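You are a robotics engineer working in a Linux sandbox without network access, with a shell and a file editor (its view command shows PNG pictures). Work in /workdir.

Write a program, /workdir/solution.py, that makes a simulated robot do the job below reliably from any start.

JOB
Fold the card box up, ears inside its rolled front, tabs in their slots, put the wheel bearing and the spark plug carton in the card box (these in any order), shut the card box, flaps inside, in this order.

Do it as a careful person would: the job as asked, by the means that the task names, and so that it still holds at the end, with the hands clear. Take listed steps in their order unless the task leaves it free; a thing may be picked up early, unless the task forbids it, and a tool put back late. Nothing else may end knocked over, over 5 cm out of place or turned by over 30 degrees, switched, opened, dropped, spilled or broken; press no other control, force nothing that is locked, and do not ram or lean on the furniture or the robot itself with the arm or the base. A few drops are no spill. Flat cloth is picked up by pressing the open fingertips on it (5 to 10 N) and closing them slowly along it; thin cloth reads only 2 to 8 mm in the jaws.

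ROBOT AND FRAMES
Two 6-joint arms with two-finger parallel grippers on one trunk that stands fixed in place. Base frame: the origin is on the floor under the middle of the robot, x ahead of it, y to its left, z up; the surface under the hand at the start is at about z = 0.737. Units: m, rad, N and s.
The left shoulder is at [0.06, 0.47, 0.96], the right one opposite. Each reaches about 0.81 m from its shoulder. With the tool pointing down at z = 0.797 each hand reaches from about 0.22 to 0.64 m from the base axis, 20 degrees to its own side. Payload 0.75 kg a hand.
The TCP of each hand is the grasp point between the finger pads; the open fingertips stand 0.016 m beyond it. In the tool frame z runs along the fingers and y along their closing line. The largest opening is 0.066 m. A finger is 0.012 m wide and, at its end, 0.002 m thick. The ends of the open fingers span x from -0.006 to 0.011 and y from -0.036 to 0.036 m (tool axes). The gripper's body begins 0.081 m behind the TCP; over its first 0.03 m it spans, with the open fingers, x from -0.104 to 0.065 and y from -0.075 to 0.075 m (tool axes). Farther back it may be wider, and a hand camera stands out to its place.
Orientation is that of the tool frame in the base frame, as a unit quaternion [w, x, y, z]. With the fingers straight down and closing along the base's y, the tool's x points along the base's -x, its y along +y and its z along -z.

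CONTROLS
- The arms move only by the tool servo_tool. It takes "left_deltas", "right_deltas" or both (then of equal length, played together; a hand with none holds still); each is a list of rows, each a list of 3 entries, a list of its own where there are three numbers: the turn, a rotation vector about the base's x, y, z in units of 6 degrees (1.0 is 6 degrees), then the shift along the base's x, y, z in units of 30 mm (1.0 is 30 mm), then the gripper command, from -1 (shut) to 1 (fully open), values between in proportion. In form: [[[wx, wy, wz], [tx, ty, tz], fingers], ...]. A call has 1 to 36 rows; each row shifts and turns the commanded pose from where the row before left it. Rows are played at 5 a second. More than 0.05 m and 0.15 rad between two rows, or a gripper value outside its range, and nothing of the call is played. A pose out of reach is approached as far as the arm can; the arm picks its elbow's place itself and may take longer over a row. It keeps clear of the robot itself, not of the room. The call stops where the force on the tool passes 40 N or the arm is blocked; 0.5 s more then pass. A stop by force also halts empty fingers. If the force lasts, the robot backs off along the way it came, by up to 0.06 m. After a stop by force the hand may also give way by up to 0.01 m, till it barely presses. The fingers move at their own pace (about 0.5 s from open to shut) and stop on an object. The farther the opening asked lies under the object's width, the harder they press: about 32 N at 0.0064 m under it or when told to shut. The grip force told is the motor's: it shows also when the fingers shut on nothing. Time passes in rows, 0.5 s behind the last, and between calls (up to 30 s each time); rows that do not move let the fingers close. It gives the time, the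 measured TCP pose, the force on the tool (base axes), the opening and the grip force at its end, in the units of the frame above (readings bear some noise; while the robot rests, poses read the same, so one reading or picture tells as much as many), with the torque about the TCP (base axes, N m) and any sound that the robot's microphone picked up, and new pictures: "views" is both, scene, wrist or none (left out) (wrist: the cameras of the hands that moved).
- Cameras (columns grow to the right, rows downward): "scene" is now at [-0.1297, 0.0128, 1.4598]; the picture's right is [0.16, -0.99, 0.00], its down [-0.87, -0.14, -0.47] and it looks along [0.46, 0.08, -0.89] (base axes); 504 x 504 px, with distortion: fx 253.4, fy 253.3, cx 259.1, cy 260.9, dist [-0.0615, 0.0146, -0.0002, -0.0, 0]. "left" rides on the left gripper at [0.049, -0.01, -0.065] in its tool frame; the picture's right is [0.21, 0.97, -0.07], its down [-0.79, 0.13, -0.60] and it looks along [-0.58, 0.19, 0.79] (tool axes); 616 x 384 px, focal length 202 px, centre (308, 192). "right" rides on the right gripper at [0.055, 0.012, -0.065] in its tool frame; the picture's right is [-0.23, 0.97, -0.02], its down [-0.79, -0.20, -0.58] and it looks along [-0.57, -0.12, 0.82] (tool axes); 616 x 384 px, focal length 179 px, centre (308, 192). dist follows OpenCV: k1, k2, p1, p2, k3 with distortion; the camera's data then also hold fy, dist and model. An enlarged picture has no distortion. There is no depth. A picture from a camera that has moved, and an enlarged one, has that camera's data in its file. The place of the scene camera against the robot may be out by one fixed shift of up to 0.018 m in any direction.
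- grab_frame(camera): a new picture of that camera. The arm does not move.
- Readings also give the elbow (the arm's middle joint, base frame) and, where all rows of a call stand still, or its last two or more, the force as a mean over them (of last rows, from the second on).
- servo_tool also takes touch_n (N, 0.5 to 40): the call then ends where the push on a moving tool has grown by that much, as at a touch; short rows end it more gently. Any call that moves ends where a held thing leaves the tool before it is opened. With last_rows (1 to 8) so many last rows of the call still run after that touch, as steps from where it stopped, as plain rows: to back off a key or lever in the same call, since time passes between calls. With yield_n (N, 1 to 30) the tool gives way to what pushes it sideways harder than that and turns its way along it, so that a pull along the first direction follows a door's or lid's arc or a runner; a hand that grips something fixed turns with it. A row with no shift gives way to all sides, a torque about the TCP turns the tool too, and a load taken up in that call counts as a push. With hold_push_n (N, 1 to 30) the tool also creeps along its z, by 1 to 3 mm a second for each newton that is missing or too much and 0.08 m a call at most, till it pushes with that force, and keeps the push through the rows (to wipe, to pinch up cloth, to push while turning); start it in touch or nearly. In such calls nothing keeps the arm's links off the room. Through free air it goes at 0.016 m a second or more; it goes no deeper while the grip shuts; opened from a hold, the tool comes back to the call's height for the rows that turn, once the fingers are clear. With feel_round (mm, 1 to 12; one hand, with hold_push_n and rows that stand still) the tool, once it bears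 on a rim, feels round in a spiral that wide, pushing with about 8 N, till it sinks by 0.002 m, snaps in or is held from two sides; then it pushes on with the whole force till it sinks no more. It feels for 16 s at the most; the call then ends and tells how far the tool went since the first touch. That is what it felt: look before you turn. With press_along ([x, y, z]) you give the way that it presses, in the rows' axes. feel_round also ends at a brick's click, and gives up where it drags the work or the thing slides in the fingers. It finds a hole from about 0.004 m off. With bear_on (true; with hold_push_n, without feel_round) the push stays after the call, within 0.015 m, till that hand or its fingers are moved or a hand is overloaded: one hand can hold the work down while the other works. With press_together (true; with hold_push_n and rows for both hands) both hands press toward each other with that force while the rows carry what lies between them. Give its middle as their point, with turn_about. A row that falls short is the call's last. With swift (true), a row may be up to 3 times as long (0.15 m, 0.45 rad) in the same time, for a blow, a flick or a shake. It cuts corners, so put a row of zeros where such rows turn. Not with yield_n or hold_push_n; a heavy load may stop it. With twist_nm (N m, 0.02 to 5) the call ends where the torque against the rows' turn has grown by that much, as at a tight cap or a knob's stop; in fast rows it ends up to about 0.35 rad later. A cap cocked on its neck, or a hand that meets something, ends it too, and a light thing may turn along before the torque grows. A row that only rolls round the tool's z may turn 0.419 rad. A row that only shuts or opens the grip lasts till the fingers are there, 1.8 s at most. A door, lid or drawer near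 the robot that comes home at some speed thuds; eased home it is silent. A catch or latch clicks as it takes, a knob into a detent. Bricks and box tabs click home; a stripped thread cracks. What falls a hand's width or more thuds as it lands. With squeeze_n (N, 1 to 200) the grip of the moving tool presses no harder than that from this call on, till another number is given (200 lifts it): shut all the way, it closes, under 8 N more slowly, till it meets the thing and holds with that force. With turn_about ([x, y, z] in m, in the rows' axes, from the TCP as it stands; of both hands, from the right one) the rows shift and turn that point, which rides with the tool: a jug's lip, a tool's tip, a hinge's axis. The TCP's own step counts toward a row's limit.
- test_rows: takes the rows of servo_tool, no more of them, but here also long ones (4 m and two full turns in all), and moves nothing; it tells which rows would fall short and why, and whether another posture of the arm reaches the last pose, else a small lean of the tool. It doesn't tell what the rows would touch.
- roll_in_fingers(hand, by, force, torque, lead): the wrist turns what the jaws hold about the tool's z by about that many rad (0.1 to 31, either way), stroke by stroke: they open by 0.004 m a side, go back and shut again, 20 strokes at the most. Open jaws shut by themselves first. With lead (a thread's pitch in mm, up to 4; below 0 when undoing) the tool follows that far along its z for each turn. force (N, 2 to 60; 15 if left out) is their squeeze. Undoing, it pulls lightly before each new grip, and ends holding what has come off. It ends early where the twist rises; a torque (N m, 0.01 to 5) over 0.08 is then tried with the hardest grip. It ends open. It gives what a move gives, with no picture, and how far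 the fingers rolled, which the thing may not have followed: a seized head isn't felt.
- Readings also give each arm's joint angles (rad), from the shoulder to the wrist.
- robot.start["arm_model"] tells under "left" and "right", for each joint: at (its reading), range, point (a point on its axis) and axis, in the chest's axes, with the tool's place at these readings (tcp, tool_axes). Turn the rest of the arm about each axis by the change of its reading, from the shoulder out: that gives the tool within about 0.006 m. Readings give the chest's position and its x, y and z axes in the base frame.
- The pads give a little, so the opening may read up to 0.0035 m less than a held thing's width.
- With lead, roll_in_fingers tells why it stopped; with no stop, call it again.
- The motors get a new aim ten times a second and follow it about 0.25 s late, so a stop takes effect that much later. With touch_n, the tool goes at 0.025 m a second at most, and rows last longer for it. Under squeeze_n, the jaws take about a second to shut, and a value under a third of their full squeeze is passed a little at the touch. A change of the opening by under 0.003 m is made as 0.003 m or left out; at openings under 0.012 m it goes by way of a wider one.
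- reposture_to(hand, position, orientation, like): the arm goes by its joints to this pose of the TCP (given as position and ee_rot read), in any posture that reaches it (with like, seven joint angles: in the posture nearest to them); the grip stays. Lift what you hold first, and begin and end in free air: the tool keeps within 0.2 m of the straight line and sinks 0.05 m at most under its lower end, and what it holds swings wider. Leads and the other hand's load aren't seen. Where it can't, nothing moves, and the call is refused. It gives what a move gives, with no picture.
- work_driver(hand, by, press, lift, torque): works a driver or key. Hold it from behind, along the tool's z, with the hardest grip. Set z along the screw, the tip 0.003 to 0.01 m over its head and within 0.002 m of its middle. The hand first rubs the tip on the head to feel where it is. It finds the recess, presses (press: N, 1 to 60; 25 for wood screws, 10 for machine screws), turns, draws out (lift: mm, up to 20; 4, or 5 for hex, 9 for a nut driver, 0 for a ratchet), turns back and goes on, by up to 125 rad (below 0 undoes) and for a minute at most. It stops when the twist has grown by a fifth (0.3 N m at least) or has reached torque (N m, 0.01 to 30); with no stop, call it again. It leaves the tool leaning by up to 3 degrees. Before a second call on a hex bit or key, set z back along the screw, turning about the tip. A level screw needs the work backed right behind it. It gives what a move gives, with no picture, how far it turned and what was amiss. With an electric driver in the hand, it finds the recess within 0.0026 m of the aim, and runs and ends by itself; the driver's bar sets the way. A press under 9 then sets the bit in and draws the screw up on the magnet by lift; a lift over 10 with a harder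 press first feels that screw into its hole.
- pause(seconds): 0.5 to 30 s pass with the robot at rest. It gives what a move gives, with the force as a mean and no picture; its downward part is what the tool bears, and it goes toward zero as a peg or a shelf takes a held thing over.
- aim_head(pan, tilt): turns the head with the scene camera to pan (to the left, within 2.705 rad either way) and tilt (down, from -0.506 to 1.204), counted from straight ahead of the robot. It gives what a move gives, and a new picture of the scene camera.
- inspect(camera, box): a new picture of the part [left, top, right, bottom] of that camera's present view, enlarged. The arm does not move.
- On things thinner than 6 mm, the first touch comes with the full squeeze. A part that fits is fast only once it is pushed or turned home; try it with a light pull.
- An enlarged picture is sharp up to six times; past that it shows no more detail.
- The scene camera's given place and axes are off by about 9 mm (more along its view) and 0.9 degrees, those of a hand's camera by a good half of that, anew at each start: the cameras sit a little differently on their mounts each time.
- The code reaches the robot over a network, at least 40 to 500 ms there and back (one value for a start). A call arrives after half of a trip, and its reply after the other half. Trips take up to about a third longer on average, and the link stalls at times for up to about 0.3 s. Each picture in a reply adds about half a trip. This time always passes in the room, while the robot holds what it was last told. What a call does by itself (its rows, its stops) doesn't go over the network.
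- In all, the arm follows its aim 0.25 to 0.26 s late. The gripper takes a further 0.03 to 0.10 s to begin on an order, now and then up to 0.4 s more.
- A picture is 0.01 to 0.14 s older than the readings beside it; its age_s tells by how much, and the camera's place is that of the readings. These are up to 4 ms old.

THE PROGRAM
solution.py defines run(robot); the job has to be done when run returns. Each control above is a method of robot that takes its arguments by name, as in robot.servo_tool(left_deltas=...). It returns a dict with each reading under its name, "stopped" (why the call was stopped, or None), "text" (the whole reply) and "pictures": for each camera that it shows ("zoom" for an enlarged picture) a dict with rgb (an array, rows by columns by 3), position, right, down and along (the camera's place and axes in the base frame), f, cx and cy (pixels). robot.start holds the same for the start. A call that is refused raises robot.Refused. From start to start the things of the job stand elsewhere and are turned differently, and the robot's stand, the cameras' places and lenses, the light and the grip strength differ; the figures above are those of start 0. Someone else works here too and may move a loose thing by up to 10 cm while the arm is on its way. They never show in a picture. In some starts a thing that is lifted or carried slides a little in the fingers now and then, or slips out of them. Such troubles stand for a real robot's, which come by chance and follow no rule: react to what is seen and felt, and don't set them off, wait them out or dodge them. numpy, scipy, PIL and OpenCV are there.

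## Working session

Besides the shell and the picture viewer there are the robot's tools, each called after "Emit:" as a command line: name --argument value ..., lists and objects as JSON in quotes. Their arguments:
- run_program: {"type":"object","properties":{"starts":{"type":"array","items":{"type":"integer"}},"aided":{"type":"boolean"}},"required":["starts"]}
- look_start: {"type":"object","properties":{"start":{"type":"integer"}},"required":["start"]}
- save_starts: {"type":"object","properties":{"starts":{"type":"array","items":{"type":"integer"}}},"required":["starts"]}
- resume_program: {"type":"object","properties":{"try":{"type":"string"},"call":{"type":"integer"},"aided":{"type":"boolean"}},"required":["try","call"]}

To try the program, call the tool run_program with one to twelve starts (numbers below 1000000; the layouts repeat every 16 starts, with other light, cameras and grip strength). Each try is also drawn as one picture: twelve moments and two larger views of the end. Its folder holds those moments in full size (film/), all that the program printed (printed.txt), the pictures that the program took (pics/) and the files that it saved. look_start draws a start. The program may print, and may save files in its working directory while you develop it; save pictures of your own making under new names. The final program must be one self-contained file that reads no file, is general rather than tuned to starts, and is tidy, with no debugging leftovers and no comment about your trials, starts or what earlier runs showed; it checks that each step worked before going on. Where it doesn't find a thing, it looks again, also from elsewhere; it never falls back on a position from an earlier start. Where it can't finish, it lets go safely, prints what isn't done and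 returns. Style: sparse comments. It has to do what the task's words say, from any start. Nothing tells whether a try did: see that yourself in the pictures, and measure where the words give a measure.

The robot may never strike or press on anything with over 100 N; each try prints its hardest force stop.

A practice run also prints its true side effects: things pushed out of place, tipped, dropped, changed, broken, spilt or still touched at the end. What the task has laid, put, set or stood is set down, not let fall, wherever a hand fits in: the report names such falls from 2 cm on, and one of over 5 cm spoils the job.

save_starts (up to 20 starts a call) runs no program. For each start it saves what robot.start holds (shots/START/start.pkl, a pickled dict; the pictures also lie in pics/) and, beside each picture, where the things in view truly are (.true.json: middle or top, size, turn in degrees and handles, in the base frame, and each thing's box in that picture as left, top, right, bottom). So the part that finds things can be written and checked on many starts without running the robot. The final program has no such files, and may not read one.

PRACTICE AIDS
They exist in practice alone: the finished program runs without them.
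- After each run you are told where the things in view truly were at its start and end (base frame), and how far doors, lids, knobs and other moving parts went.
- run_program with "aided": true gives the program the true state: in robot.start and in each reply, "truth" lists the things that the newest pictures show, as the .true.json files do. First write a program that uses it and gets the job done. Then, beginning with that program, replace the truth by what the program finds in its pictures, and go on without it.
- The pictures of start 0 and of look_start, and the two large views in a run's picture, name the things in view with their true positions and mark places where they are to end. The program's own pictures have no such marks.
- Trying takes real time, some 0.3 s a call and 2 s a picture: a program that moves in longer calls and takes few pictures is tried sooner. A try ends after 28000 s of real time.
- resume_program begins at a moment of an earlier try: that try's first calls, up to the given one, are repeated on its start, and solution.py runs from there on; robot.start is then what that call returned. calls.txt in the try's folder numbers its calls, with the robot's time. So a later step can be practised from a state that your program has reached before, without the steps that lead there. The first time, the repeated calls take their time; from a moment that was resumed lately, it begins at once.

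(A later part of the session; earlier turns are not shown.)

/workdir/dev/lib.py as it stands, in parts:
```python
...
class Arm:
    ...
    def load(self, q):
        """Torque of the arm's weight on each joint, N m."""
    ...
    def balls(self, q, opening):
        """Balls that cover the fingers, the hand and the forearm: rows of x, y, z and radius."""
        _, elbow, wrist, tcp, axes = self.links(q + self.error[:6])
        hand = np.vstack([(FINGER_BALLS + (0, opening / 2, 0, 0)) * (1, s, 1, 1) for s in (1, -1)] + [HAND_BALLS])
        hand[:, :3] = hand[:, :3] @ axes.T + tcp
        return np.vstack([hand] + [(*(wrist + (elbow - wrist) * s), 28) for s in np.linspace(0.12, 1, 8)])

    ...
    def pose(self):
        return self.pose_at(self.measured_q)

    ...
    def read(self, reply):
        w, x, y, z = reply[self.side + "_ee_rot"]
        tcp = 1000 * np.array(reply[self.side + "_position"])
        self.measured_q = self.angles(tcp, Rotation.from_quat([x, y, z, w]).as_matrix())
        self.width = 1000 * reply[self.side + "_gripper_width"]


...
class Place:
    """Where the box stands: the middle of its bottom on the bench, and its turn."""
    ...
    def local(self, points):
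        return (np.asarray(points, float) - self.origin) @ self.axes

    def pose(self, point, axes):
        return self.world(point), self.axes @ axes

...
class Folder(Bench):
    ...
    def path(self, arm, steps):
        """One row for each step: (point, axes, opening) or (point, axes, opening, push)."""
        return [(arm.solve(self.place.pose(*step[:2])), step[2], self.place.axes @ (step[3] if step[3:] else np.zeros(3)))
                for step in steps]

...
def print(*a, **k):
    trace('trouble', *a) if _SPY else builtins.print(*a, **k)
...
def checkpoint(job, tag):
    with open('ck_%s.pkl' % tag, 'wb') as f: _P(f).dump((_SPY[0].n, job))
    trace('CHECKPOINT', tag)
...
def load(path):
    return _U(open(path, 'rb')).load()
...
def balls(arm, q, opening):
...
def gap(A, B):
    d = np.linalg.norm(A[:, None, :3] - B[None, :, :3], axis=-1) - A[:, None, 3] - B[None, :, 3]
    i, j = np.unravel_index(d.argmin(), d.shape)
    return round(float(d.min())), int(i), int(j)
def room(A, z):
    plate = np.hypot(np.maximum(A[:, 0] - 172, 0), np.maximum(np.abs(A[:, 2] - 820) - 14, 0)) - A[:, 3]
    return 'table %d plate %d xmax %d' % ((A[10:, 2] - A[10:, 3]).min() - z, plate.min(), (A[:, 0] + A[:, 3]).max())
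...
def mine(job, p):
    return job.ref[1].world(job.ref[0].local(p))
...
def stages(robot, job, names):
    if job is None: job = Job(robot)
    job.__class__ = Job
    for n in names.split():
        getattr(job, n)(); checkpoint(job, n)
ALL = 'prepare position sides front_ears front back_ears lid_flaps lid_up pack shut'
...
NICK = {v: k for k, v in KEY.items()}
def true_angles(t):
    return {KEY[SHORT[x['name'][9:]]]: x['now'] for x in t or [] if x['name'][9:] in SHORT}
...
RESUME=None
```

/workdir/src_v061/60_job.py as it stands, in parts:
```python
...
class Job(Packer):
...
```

View /workdir/v/a.png

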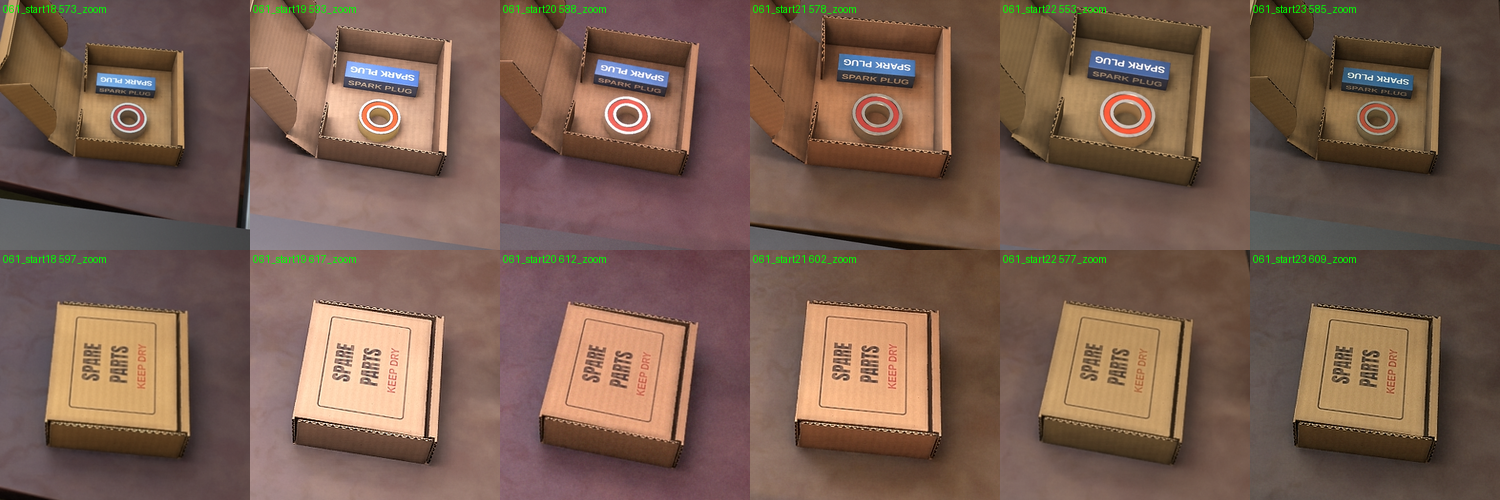

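```bash
cd /workdir && cat t; cat s; cat dev/forces.py; sed -n 1,200p dev/harness.py; cat dev/build.py
```

```text
#!/usr/bin/env python3
# t [run] [start] [from_call]: compact traces; hinge angles only where they changed
import sys,glob,re,time,os
a=sys.argv[1:]
runs=sorted(glob.glob('/workdir/runs/*'))
n=int(a[0]) if a and a[0]!='.' else int(os.path.basename(runs[-1])[:3])
first=int(a[2]) if len(a)>2 else 0; last=int(a[3]) if len(a)>3 else 9999
for d in sorted(glob.glob('/workdir/runs/%03d_start%s'%(n,a[1] if len(a)>1 and a[1]!='.' else '*'))):
    print('==',os.path.basename(d),time.strftime('%d_%H:%M'))
    H={};pose=None
    for l in open(d+'/trace.txt'):
        l=l.rstrip();c=int(l[1:l.index(']')])
        m=re.match(r'(\[\d+\]) TRUE (.*?) ?t=\S+ (\(.*\)|None) (.*?) ?\?(.*)',l)
        if m:
            now=dict((k,int(v)) for k,v in (x.split('=') for x in m[4].split()));unk=m[5].split(',');o=[]
            for k in 'nS fS nFE fFE nBE fBE FW WT IW BW LID nW fW FL'.split():
                if k not in unk and abs(now.get(k,0)-H.get(k,0))>1: H[k]=now.get(k,0);o.append('%s=%d'%(k,H[k]))
            if m[3]!=pose and m[3]!='None': pose=m[3];o.insert(0,pose.replace('.0',''))
            if not o and m[2] in('','look'): continue
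            l=' '.join([m[1],m[2]]+o)
        if (' AT ' in l or 'landed' in l) and not os.environ.get('V'): continue
        if first<=c<=last: print(re.sub(r'[][(),]','',l))
#!/usr/bin/env python3
# s [run]: one short summary for each start
import sys,glob,re,time,os
runs=sorted(glob.glob('/workdir/runs/*'))
n=int(sys.argv[1]) if sys.argv[1:] else int(os.path.basename(runs[-1])[:3])
for d in sorted(glob.glob('/workdir/runs/%03d_start*'%n)):
    o=[];seen=set()
    for l in open(d+'/trace.txt'):
        c,_,l=l.rstrip().partition(' ');l=re.sub(r'[][(),]','',l)
        if l.startswith('bent'): o.append('='.join(l.split()[1:]))
        elif l.startswith('SEEN'):
            key=tuple(re.findall(r'([A-Za-z]+)[+-]',l))
            if key not in seen or float(l.split()[1])<.48: o.append(c+re.sub(r' +',' ',l)+';')
            seen.add(key)
        elif l.startswith(('trouble','EXC','TEXT','note')): o.append(c+re.sub(r' +',' ',l.replace('; the commanded pose is now the measured one',''))[:200]+';')
        elif l.startswith('gripped'): o.append('grip'+c)
    print('==',os.path.basename(d),time.strftime('%d_%H:%M'),' '.join(o))
import sys,glob,pickle,re,numpy as np
for d in sorted(sum([glob.glob('/workdir/runs/%03d_start*'%int(a)) for a in sys.argv[1:]],[])):
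    log=pickle.load(open(d+'/log.pkl','rb'))
    bent=[(int(a),b) for a,b in re.findall(r'\[(\d+)\] bent (\w+)',open(d+'/trace.txt').read())]+[(9999,'end')]
    M={}
    for n,name,kw,r in log:
        if name=='servo_tool':
            for s in ('left','right'):
                f=np.linalg.norm(r[s+'_wrist_force']); k=next(b for b in bent if b[0]>=n)+(s[0],)
                if f>29: M[k]=max(M.get(k,(0,0)),(round(f),n))
    print(d[-11:],' '.join('%s%s:%d@%d'%(k[1],k[2],*v) for k,v in M.items()))


# ================================================================ development harness
import pickle, traceback, sys, types
np.set_printoptions(suppress=True, precision=1, linewidth=220)
_TR = []
def trace(*a):
    s = ' '.join('%.2f' % x if isinstance(x, (float, np.floating)) else ' '.join(str(x).split()) for x in a)
    if _SPY:
        with open('trace.txt', 'a') as f: f.write('[%d] %s\n' % (_SPY[0].n, s))
    else: builtins.print(s)
_SPY = []
import builtins
def print(*a, **k):
    trace('trouble', *a) if _SPY else builtins.print(*a, **k)
SHORT = {'left side':'nS','right side':'fS','left front ear':'nFE','right front ear':'fFE','left back ear':'nBE','right back ear':'fBE','front wall':'FW','wall top':'WT','inner wall':'IW','back wall':'BW','lid':'LID','left lid wing':'nW','right lid wing':'fW','lid flap':'FL'}
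class Spy:
    def __init__(self, robot, n):
        self.r, self.n, self.start, self.Refused, self.log, self.last = robot, n, robot.start, robot.Refused, [], robot.start
        self.known = set()
    def __getattr__(self, name):
        f = getattr(self.r, name)
        def call(**kw):
            self.n += 1
            r = f(**kw)
            if name in ('inspect', 'grab_frame') and 'truth' in r and getattr(self, 'still', False):
                r['truth'] = list({x['name']: x for x in (self.last.get('truth') or []) + r['truth']}.values())
            self.last, self.still = r, name in ('inspect', 'grab_frame')
            self.log.append((self.n, name, kw, {k: v for k, v in r.items() if k != 'pictures'}))
            extra = [l for l in r['text'].splitlines() if not l.startswith(('clock', 'left_', 'right_', 'chest', 'head pan', 'left joints', 'right joints', 'taken', 'stops so far')) and 'of its own' not in l]
            if extra: trace('TEXT', extra)
            return r
        return call
def truth(tag=''):
    t = _SPY[0].last.get('truth')
    if not t: return
    T = {x['name']: x for x in t}
    b = T.get('card box')
    trace('TRUE', tag, 't=%s' % _SPY[0].last.get('clock'), b and (np.round(np.array(b['centre']) * 1000).astype(int).tolist(), b['yaw'], b['tilt']), ' '.join('%s=%d' % (s, round(T['card box ' + k]['now'])) for k, s in SHORT.items() if 'card box ' + k in T and abs(T['card box ' + k]['now']) > 1.6), '?' + ','.join(s for k, s in SHORT.items() if 'card box ' + k not in T))
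def where(job, arm, tag=''):
    trace('AT', tag, arm.side[0], job.place.local(arm.pose[0]), 'err', (arm.pose[0] - arm.goal[0]) @ job.place.axes, 'w %.1f' % arm.width)
class _P(pickle.Pickler):
    def persistent_id(self, o):
        if isinstance(o, Spy): return 'robot'
        if isinstance(o, type) and globals().get(o.__name__) is o and o is not Rotation: return 'class ' + o.__name__
class _U(pickle.Unpickler):
    def persistent_load(self, i):
        return (_SPY[0] if _SPY else None) if i == 'robot' else globals()[i[6:]]
def checkpoint(job, tag):
    with open('ck_%s.pkl' % tag, 'wb') as f: _P(f).dump((_SPY[0].n, job))
    trace('CHECKPOINT', tag)
def keep(tag, *things):
    with open('k%03d_%s.pkl' % (_SPY[0].n, tag), 'wb') as f: _P(f).dump((things, _SPY[0].last.get('truth')))
def load(path):
    return _U(open(path, 'rb')).load()
def run(robot):
    global RESUME
    spy = Spy(robot, 0); _SPY.append(spy)
    try:
        job = None
        if RESUME and robot.start['clock'] > 0:
            def off(p):
                r = load(p)[1].reply
                return sum(np.abs(np.subtract(r[k], robot.start[k])).sum() for k in ('left_position', 'right_position', 'left_ee_rot', 'right_ee_rot')) + 1e-4 * abs(r['clock'] - robot.start['clock'])
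            RESUME = min(RESUME, key=off)
            spy.n, job = load(RESUME)
        else: RESUME = None
        main(spy, job)
    except Exception:
        trace('EXC', [(f.name, f.lineno) for f in traceback.extract_tb(sys.exc_info()[2])][1:], repr(sys.exc_info()[1])[:200])
    truth('end')
    pickle.dump(spy.log, open('log.pkl', 'wb'))
def balls(arm, q, opening):
    _, elbow, wrist, tcp, R = arm.links(q)
    B = []
    for s in (1, -1):
        for z, r, x, y in ((11, 4, 3, 1), (0, 6, 2, 3), (-15, 9, 1, 6), (-32, 12, 0, 10), (-52, 16, 0, 14)):
            B.append((x, s * (y + opening / 2), z, r))
    for y in (-58, -30, 0, 30, 58): B.append((0, y, -94, 23))
    B += [(-10, 0, -130, 30), (-45, 0, -112, 24), (-82, 0, -105, 27), (52, 12 * arm.sign, -65, 14), (0, 0, -165, 30), (0, 0, -200, 32)]
    B = np.array(B, float); B[:, :3] = B[:, :3] @ R.T + tcp
    return np.vstack([B] + [[*(wrist + (elbow - wrist) * t), 28] for t in (.12, .25, .38, .5)])
def gap(A, B):
    d = np.linalg.norm(A[:, None, :3] - B[None, :, :3], axis=-1) - A[:, None, 3] - B[None, :, 3]
    i, j = np.unravel_index(d.argmin(), d.shape)
    return round(float(d.min())), int(i), int(j)
def room(A, z):
    plate = np.hypot(np.maximum(A[:, 0] - 172, 0), np.maximum(np.abs(A[:, 2] - 820) - 14, 0)) - A[:, 3]
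    return 'table %d plate %d xmax %d' % ((A[10:, 2] - A[10:, 3]).min() - z, plate.min(), (A[:, 0] + A[:, 3]).max())
def check(job, L=None, R=None, wl=0, wr=0, tag=''):
    out = [tag]; S = []
    for arm, pose, w in ((job.left, L, wl), (job.right, R, wr)):
        if pose is None: continue
        q = arm.solve(job.place.pose(*pose)); S.append(balls(arm, q, w))
        out += [arm.side[0], 'ok ' if arm.reaches(job.place.pose(*pose)) else 'BAD', q.round().astype(int).tolist(), room(S[-1], job.place.origin[2]), '|']
    if len(S) == 2: out += ['gap', gap(*S)]
    print(*out)
def snap(job, tag='', at=(0, 20, 30), r=190):
    v = job.zoom(job.place.world(at), r); truth(tag); return v
def true_place():
    T = {x['name']: x for x in _SPY[0].last['truth']}
    M = [((0, 0), T['card box']['centre'])] if 'card box' in T else []
    for k, p in (('left side', (-81.5, 0)), ('right side', (81.5, 0)), ('front wall', (0, -71.5)), ('back wall', (0, 71.5))):
        if 'card box ' + k in T: M.append((p, T['card box ' + k]['pivot']))
    if 'card box lid' in T and abs(T.get('card box back wall', {'now': 9})['now']) < 3: M.append(((0, 120.5), T['card box lid']['pivot']))
    a = np.array([m[0] for m in M], float); b = 1000 * np.array([m[1] for m in M])
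    za, zb = (a - a.mean(0)) @ (1, 1j), (b[:, :2] - b[:, :2].mean(0)) @ (1, 1j)
    yaw = np.degrees(np.angle(np.sum(zb * za.conj())))
    return Place(b.mean(0) - about_z(yaw) @ vec(*a.mean(0), 1.5), yaw)
def cheat(job, off=(-1.4, 3.6, 0), dyaw=0.5):
    if 'DRY' in globals(): return
    job.note(job.robot.grab_frame(camera='scene')) if False else job.robot.grab_frame(camera='scene')
    p = true_place(); assert len(_SPY[0].last['truth']) > 8; o = p.origin + off; o[2] = job.place.origin[2]
    trace('cheat', job.place.local(o), p.yaw + dyaw - job.place.yaw); job.place = Place(o, p.yaw + dyaw)
def true_pose():
    T = {x['name']: x for x in _SPY[0].last.get('truth') or []}
    n = sum('card box ' + k in T for k in ('left side', 'right side', 'front wall', 'back wall')) + ('card box' in T)
    if n >= 3: return true_place()
    if 'card box' in T: return Place(1000 * np.array(T['card box']['centre']) - (0, 0, 1.5), T['card box']['yaw'])
def learn_offset(job):
    if 'DRY' in globals() or 'truth' not in _SPY[0].last: return
    job.zoom(job.place.world((0, 0, 0)), 130)
    p = true_pose(); job.ref = p, job.place
    trace('offset', job.place.origin - p.origin, job.place.yaw - p.yaw)
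def mine(job, p):
    return job.ref[1].world(job.ref[0].local(p))
def judge(job, views, place, angles, choices, share):
    p = true_pose(); A = true_angles(_SPY[0].last.get('truth')); truth('look'); sought = list(choices[0]) if choices else []
    new = p and hasattr(job, 'ref') and Place(mine(job, p.origin), p.yaw + job.ref[1].yaw - job.ref[0].yaw)
    keep('look', views, (job.place, job.angles), choices, set(job.loose), new)
    e = new and np.append(new.local(place.origin)[:2], place.yaw - new.yaw)
    bad = ' '.join('%s%+d' % (NICK[k], round(angles[k] - a)) for k, a in A.items() if abs(angles[k] - a) > (4.5 if k in sought else 8))
    if not A: bad = ' '.join('%s=%d' % (NICK[k], angles[k]) for k in sought)
    if bad or share < .48 or (new and np.abs(e * (1, 1, 2)).max() > 2.6): trace('  SEEN %.2f' % share, e, bad)
def judge_item(job, name, item, tag):
    t = {x['name']: x for x in _SPY[0].last.get('truth') or []}.get({'bearing': 'wheel bearing', 'carton': 'spark plug carton'}[name])
    trace('item', name, tag, item and item.foot[:2], item and t and (item.foot - mine(job, 1000 * np.array(t['centre'])))[:2])
def stages(robot, job, names):
    if job is None: job = Job(robot)
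    job.__class__ = Job
    for n in names.split():
        getattr(job, n)(); checkpoint(job, n)
ALL = 'prepare position sides front_ears front back_ears lid_flaps lid_up pack shut'
KEY = {'nS':('side',-1),'fS':('side',1),'nFE':('front ear',-1),'fFE':('front ear',1),'nBE':('back ear',-1),'fBE':('back ear',1),'FW':'front','WT':'top','IW':'inner','BW':'back','LID':'lid','nW':('wing',-1),'fW':('wing',1),'FL':'flap'}
NICK = {v: k for k, v in KEY.items()}
def true_angles(t):
    return {KEY[SHORT[x['name'][9:]]]: x['now'] for x in t or [] if x['name'][9:] in SHORT}
def overlay(v, place, angles):
    im = cv2.resize(v.rgb, None, fx=2, fy=2)
    n, p, px, nr, good = match_edges(v, place, angles, 2)
    F = list(panel_frames(place, angles).values())
    for i, q, g in zip(n, p, good):
        u = 2 * v.project(F[i][0] @ q + F[i][1]) + .5
        cv2.circle(im, tuple(np.round(u).astype(int).tolist()), 1, (0, 255, 0) if g else (255, 0, 255), -1)
    return im
def pic_view(path, job):
    import json
    d = json.load(open(path[:-4] + '.json')); d['rgb'] = cv2.imread(path)[..., ::-1].copy()
    v = View(d); v.position, v.axes = v.position + job.scene_fix[0], job.scene_fix[1] @ v.axes
    return v
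#!/usr/bin/env python3
# build.py experiment.py [run[:start] checkpoint]
import sys,glob,os,re
src=''.join(open(f).read() for f in sorted(glob.glob('/workdir/src/*.py')))+open('/workdir/dev/harness.py').read()
open('/workdir/dev/lib.py','w').write(src+'\nRESUME=None\n')
if len(sys.argv)>1:
    res=[]
    for run,tag in zip(sys.argv[2::2],sys.argv[3::2]):
        r,_,s=run.partition(':')
        for d in sorted(glob.glob('/workdir/runs/%03d_start%s'%(int(r),s or '*'))):
            m=re.search(r'\[(\d+)\] CHECKPOINT %s\n'%tag,open(d+'/trace.txt').read())
            if m: res.append(d+'/ck_%s.pkl'%tag);print('resume',os.path.basename(d),m.group(1))
    open('/workdir/solution.py','w').write(src+'\nRESUME=%r\n'%res+open(sys.argv[1]).read())
    compile(open('/workdir/solution.py').read(),'solution.py','exec')
```

```bash
cd /workdir && cat dev/calls.py; python3 dev/forces.py 55 56; ./s 56 | grep -o "start24.*" | cut -c1-900; ./s 55 | grep -o "start13.*" | cut -c1-900; grep -n "def fold(self" -A36 src/40_fold.py | grep -n "trace\|truth\|where"
```

```text
#!/usr/bin/env python3
# calls.py run:start from to names
import sys,glob; sys.path.insert(0,'/workdir/dev')
from lib import *
r,s=sys.argv[1].split(':');d='/workdir/runs/%03d_start%s'%(int(r),s)
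job=load(sorted(glob.glob('/workdir/runs/*_start%s/ck_position.pkl'%s),key=lambda p:(int(p[14:17])<=int(r),p))[-1])[1]
for n,name,kw,rep in pickle.load(open(d+'/log.pkl','rb')):
    if int(sys.argv[2])<=n<=int(sys.argv[3]) and name=='servo_tool':
        A={NICK[k]:v for k,v in true_angles(rep.get('truth')).items()}
        b={x['name']:x for x in rep.get('truth') or []}.get('card box')
        if b: P=Place(mine(job,1000*np.array(b['centre'])-(0,0,1.5)),b['yaw']+job.ref[1].yaw-job.ref[0].yaw)
        o=[]
        for a in job.arms:
            a.read(rep); o+=[a.side[0].upper() if a.side+'_deltas' in kw else a.side[0],P.local(a.pose[0]).round().astype(int),round(np.linalg.norm(rep[a.side+'_wrist_force']))]
        print(n,' '.join(' '.join(map(str,o)).split()),b and '%d,%d,%d,t%d'%(*P.origin[:2],b['yaw'],b['tilt']),*['%s=%.1f'%(k,A[k]) for k in sys.argv[4:] if k in A])
055_start10 fSr:32@105 fSl:33@131 nFEl:30@227 FWl:30@278 nBEl:31@289 nWl:34@347
055_start12 fSr:34@92 nSr:30@176 fFEl:30@193 nFEl:30@218 FWl:29@263 nBEl:30@278
055_start13 fSr:30@142 nSr:32@180 fFEl:30@212 nFEl:33@235 FWl:32@280 nBEl:32@293 nWl:39@345 fWl:30@366 FLl:31@388
055_start14 fSr:33@120 FLl:31@401 nWr:30@422
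/055_start2 nFEl:33@219 FWl:29@265 nBEl:30@273 FLl:31@373 nWr:32@392
/055_start6 fSr:29@106 nSr:29@153 nSr:29@190 fFEl:31@202 nWl:32@345 nWr:32@410
056_start16 fSr:34@113 nFEl:31@235 nWl:29@359 nWr:34@423
056_start17 fSr:31@94 fSr:30@116 nSr:29@198 nBEr:32@305 nBEl:29@307
056_start24 fSr:31@92 nBEl:30@298 nWl:36@355 fWl:30@376 FLl:32@398
056_start25 nFEl:29@235 nWl:31@349 FLl:30@392
056_start27 nSr:29@174 FLl:29@374 nWr:30@392
056_start31 nSr:29@181 nFEl:30@223 FWl:30@271 nBEl:30@287 FLl:30@383 nWr:35@401
start24 04_21:50 grip[27] fS=10 fS=88 nS=13 nS=86 fFE=86 nFE=90 [237]TEXT 'stopped in row 14 left hand: the held thing left the tool'; [237]trouble Bending a crease again: stopped in row 14 left hand: the held thing left the tool.; WT=1 WT=12 FW=38 [299]TEXT 'heard: click click'; [300]note clicks 2 0 8; [307]SEEN 0.73 -0.3 -0.5 -0. WT-10 IW-10; [335]SEEN 0.81 -0.4 -0.9 -0.3 nBE+8; nBE=100 fBE=93 nW=15 fW=13 FL=15 [421]TEXT 'stopped in row 12 left hand: the force on the tool passed its limit at 40 N the readings are from after the stop'; [421]trouble Bending a crease again: stopped in row 12 left hand: the force on the tool passed its limit at 40 N the readings are from after the stop.; nW=14 nW=93 [459]SEEN 0.73 -0.8 -0.3 -0.5 nBE+10 fW+6; fW=102 FL=55 BW=14 BW=46 grip[513] [514]TEXT 'stopped in row 10 right hand: the held thing left the tool'; [514]trouble Moving the bearing again: stop
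start13 04_21:50 grip[27] fS=9 fS=87 nS=13 nS=85 fFE=87 nFE=86 WT=11 [282]SEEN 0.71 2.3 -0.3 0.8 FW-6; FW=33 [289]TEXT 'heard: click click'; [290]note clicks 2 0 4; [297]SEEN 0.57 2.8 0.5 1. WT-10 IW-10; [308]SEEN 0.68 3.1 -0.1 0.8; nBE=93 fBE=96 nW=13 fW=15 FL=16 [411]TEXT 'stopped in row 13 left hand: the force on the tool passed its limit at 45 N the readings are from after the stop'; [411]trouble Bending a crease again: stopped in row 13 left hand: the force on the tool passed its limit at 45 N the readings are from after the stop.; nW=12 [439]SEEN 0.68 3.7 0.3 0.5 nW-6; nW=89 fW=99 FL=54 [478]SEEN 0.57 3.5 0.1 0.6 BW-5; BW=8 BW=39 grip[503] grip[517] [549]note lag -1.41 -1.90; [555]SEEN 0.59 3.7 0.1 0.2 LID+11; [555]note tucked 105 104 87; LID=103
29:216-        truth("over %.1f" % reached())
```

```bash
cd /workdir && cat > dev/d11.py <<'E'
import sys,glob; sys.path.insert(0,'/workdir/dev')
from lib import *
r,s=sys.argv[1].split(':');d='/workdir/runs/%03d_start%s'%(int(r),s)
job=load(d+'/ck_position.pkl')[1]
for n,name,kw,rep in pickle.load(open(d+'/log.pkl','rb')):
    if int(sys.argv[2])<=n<=int(sys.argv[3]) and name=='servo_tool':
        A={NICK[k]:v for k,v in true_angles(rep.get('truth')).items()}
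        b={x['name']:x for x in rep.get('truth') or []}.get('card box')
        if b: P=Place(mine(job,1000*np.array(b['centre'])-(0,0,1.5)),b['yaw']+job.ref[1].yaw-job.ref[0].yaw)
        for a in job.arms: a.read(rep)
        a=job.left
        print(n,len(kw.get('left_deltas',[])),P.local(a.pose[0]),a.measured_q.round(),'F',np.array(rep['left_wrist_force']),np.array(rep['right_wrist_force']),'gap',gap(*[x.balls(x.measured_q,x.width) for x in job.arms]),room(a.balls(a.measured_q,a.width),P.origin[2]),'nW',A.get('nW'))
E
python3 dev/d11.py 56:24 417 442; python3 dev/d11.py 55:13 408 412
```

```text
418 27 [-91.6 249.5  84.2] [ 49.   5. 130. -13.  37. 146.] F [ 8.4 -8.5 -2. ] [ 5.1  6.9 21.5] gap (80, 18, 17) table 148 plate 66 xmax 354 nW 14.6
419 2 [-97.7 214.6  83.2] [ 54.   9. 125. -14.  39. 151.] F [-4.3  8.   0.4] [ 5.5  9.1 21. ] gap (65, 9, 17) table 147 plate 64 xmax 349 nW 14.6
420 7 [-100.6  214.5   11.8] [ 54.  20. 128. -19.  26. 157.] F [-0.5 -1.3  3.4] [ 5.4  7.4 21.8] gap (51, 18, 14) table 75 plate 19 xmax 346 nW 14.6
421 14 [-99.3 213.6   5.6] [ 54.  21. 127. -19.  26. 156.] F [ 0.7 -3.9  6.2] [-1.  -2.2  4.3] gap (50, 18, 14) table 68 plate 18 xmax 348 nW 14.6
422 5 [-96.7 208.5  89.7] [ 54.   8. 124. -13.  40. 150.] F [-1.5  0.3 -7.2] [-1.2 -2.8  3.3] gap (61, 9, 17) table 154 plate 68 xmax 350 nW 14.6
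423 0 [-96.7 208.5  90.1] [ 54.   8. 124. -13.  40. 150.] F [-1.7  0.1 -7.5] [ 4.8  6.6 -5.8] gap (45, 18, 14) table 154 plate 68 xmax 349 nW 14.6
424 0 [-96.7 208.5  90.1] [ 54.   8. 124. -13.  40. 150.] F [-0.4  0.4 -8.4] [ 1.1  0.4 -6.4] gap (50, 18, 3) table 154 plate 68 xmax 349 nW 14.6
425 0 [-96.8 208.4  90.1] [ 54.   8. 124. -13.  40. 150.] F [-0.5 -1.  -7.6] [ 9.5  7.4 -3.4] gap (282, 18, 17) table 154 plate 68 xmax 350 nW 14.6
427 3 [-96.8 210.2 134.5] [ 54.   2. 121. -12.  49. 148.] F [-2.   0.1 -7.4] [-4.7 -2.6  1.8] gap (268, 18, 17) table 198 plate 92 xmax 349 nW 14.6
428 27 [  7.6 265.9 134.3] [ 21.  10. 114.  26.  52. -87.] F [-9.4  3.2  0.7] [-4.1 -1.7  1.8] gap (304, 17, 17) table 170 plate 188 xmax 476 nW 14.6
433 0 [  8.1 268.6 131. ] [ 21.  10. 115.  28.  50. -89.] F [11.8 -4.4 -1.8] [ -9.2 -13.3   2.1] gap (65, 17, 17) table 166 plate 186 xmax 474 nW 14.6
435 0 [  8.1 268.6 131. ] [ 21.  10. 115.  28.  50. -89.] F [10.7 -5.  -2.1] [ 0.  -3.   3.9] gap (100, 17, 17) table 166 plate 186 xmax 474 nW 14.6
436 0 [  8.1 268.6 131. ] [ 21.  10. 115.  28.  50. -89.] F [11.1 -5.2 -2.1] [ -7.3 -12.5   6.1] gap (110, 17, 17) table 166 plate 186 xmax 474 nW 14.6
437 0 [ 12.8 269.4 131. ] [ 21.  10. 115.  28.  50. -89.] F [10.7 -3.6 -0.2] [ 6.5  8.2 19.7] gap (110, 5, 17) table 166 plate 186 xmax 474 nW 14.6
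439 27 [-87.8 250.8  84.9] [ 49.   5. 130. -13.  37. 146.] F [ 7.  -6.2 -2.2] [ 6.1  9.  19.7] gap (80, 18, 17) table 149 plate 66 xmax 354 nW 14.6
440 2 [-95.  216.3  84. ] [ 54.   8. 125. -14.  39. 152.] F [-5.2  8.5  0.2] [ 6.6  8.4 19.8] gap (66, 9, 17) table 148 plate 63 xmax 347 nW 14.6
441 7 [-95.8 214.3  13.1] [ 54.  20. 127. -18.  26. 157.] F [ 1.7 -3.6  5.1] [ 5.7  9.  20.1] gap (49, 18, 14) table 77 plate 20 xmax 347 nW 14.6
442 14 [-84.7 213.5   5.8] [ 53.  22. 126. -19.  26. 156.] F [-13.    5.6  21.3] [ 6.6  8.4 18.7] gap (43, 18, 14) table 69 plate 27 xmax 358 nW 14.6
408 28 [-91.6 249.   82.4] [ 47.   5. 129.  -5.  39. 147.] F [ 7.6 -7.1 -3.2] [ 3.6  9.2 19.9] gap (84, 18, 17) table 145 plate 73 xmax 362 nW 12.9
409 2 [-93.3 212.8  82.9] [ 51.   9. 123.  -6.  41. 151.] F [-5.9  6.6  0.9] [ 5.2 10.5 19.3] gap (68, 18, 17) table 146 plate 74 xmax 359 nW 12.9
410 7 [-94.6 210.6  12.4] [ 51.  20. 125. -10.  28. 157.] F [ 1.1 -1.4  5.1] [ 4.6  9.4 19.9] gap (56, 18, 14) table 76 plate 31 xmax 358 nW 12.9
411 13 [-92.4 211.4   6. ] [ 51.  22. 125. -10.  28. 155.] F [0.  0.3 8.2] [-3.3 -5.4  3.6] gap (54, 18, 4) table 69 plate 32 xmax 361 nW 12.9
412 5 [-89.6 207.9  87.9] [ 51.   9. 122.  -6.  42. 151.] F [ 1.4  0.7 -7.8] [-3.8 -4.8  3.4] gap (65, 9, 17) table 151 plate 80 xmax 362 nW 12.9
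```

```bash
cd /workdir && cat > exp/f4.py <<'E'
_bend=Job.bend
def bend(s,name,least,*a,**k):
    _bend(s,name,least,*a,**k)
    if name=='flap' and least<20 and not RESUME: checkpoint(s,'tipped')
Job.bend=bend
def main(robot, job):
    done=RESUME and RESUME.split('ck_')[1][:-4]
    if done=='tipped': done='back_ears'
    if job: job.clicks=0
    stages(robot,job,' '.join(ALL.split()[ALL.split().index(done)+1:]) if done else ALL)
E
python3 dev/build.py exp/f4.py
```

```text
(no output)
```

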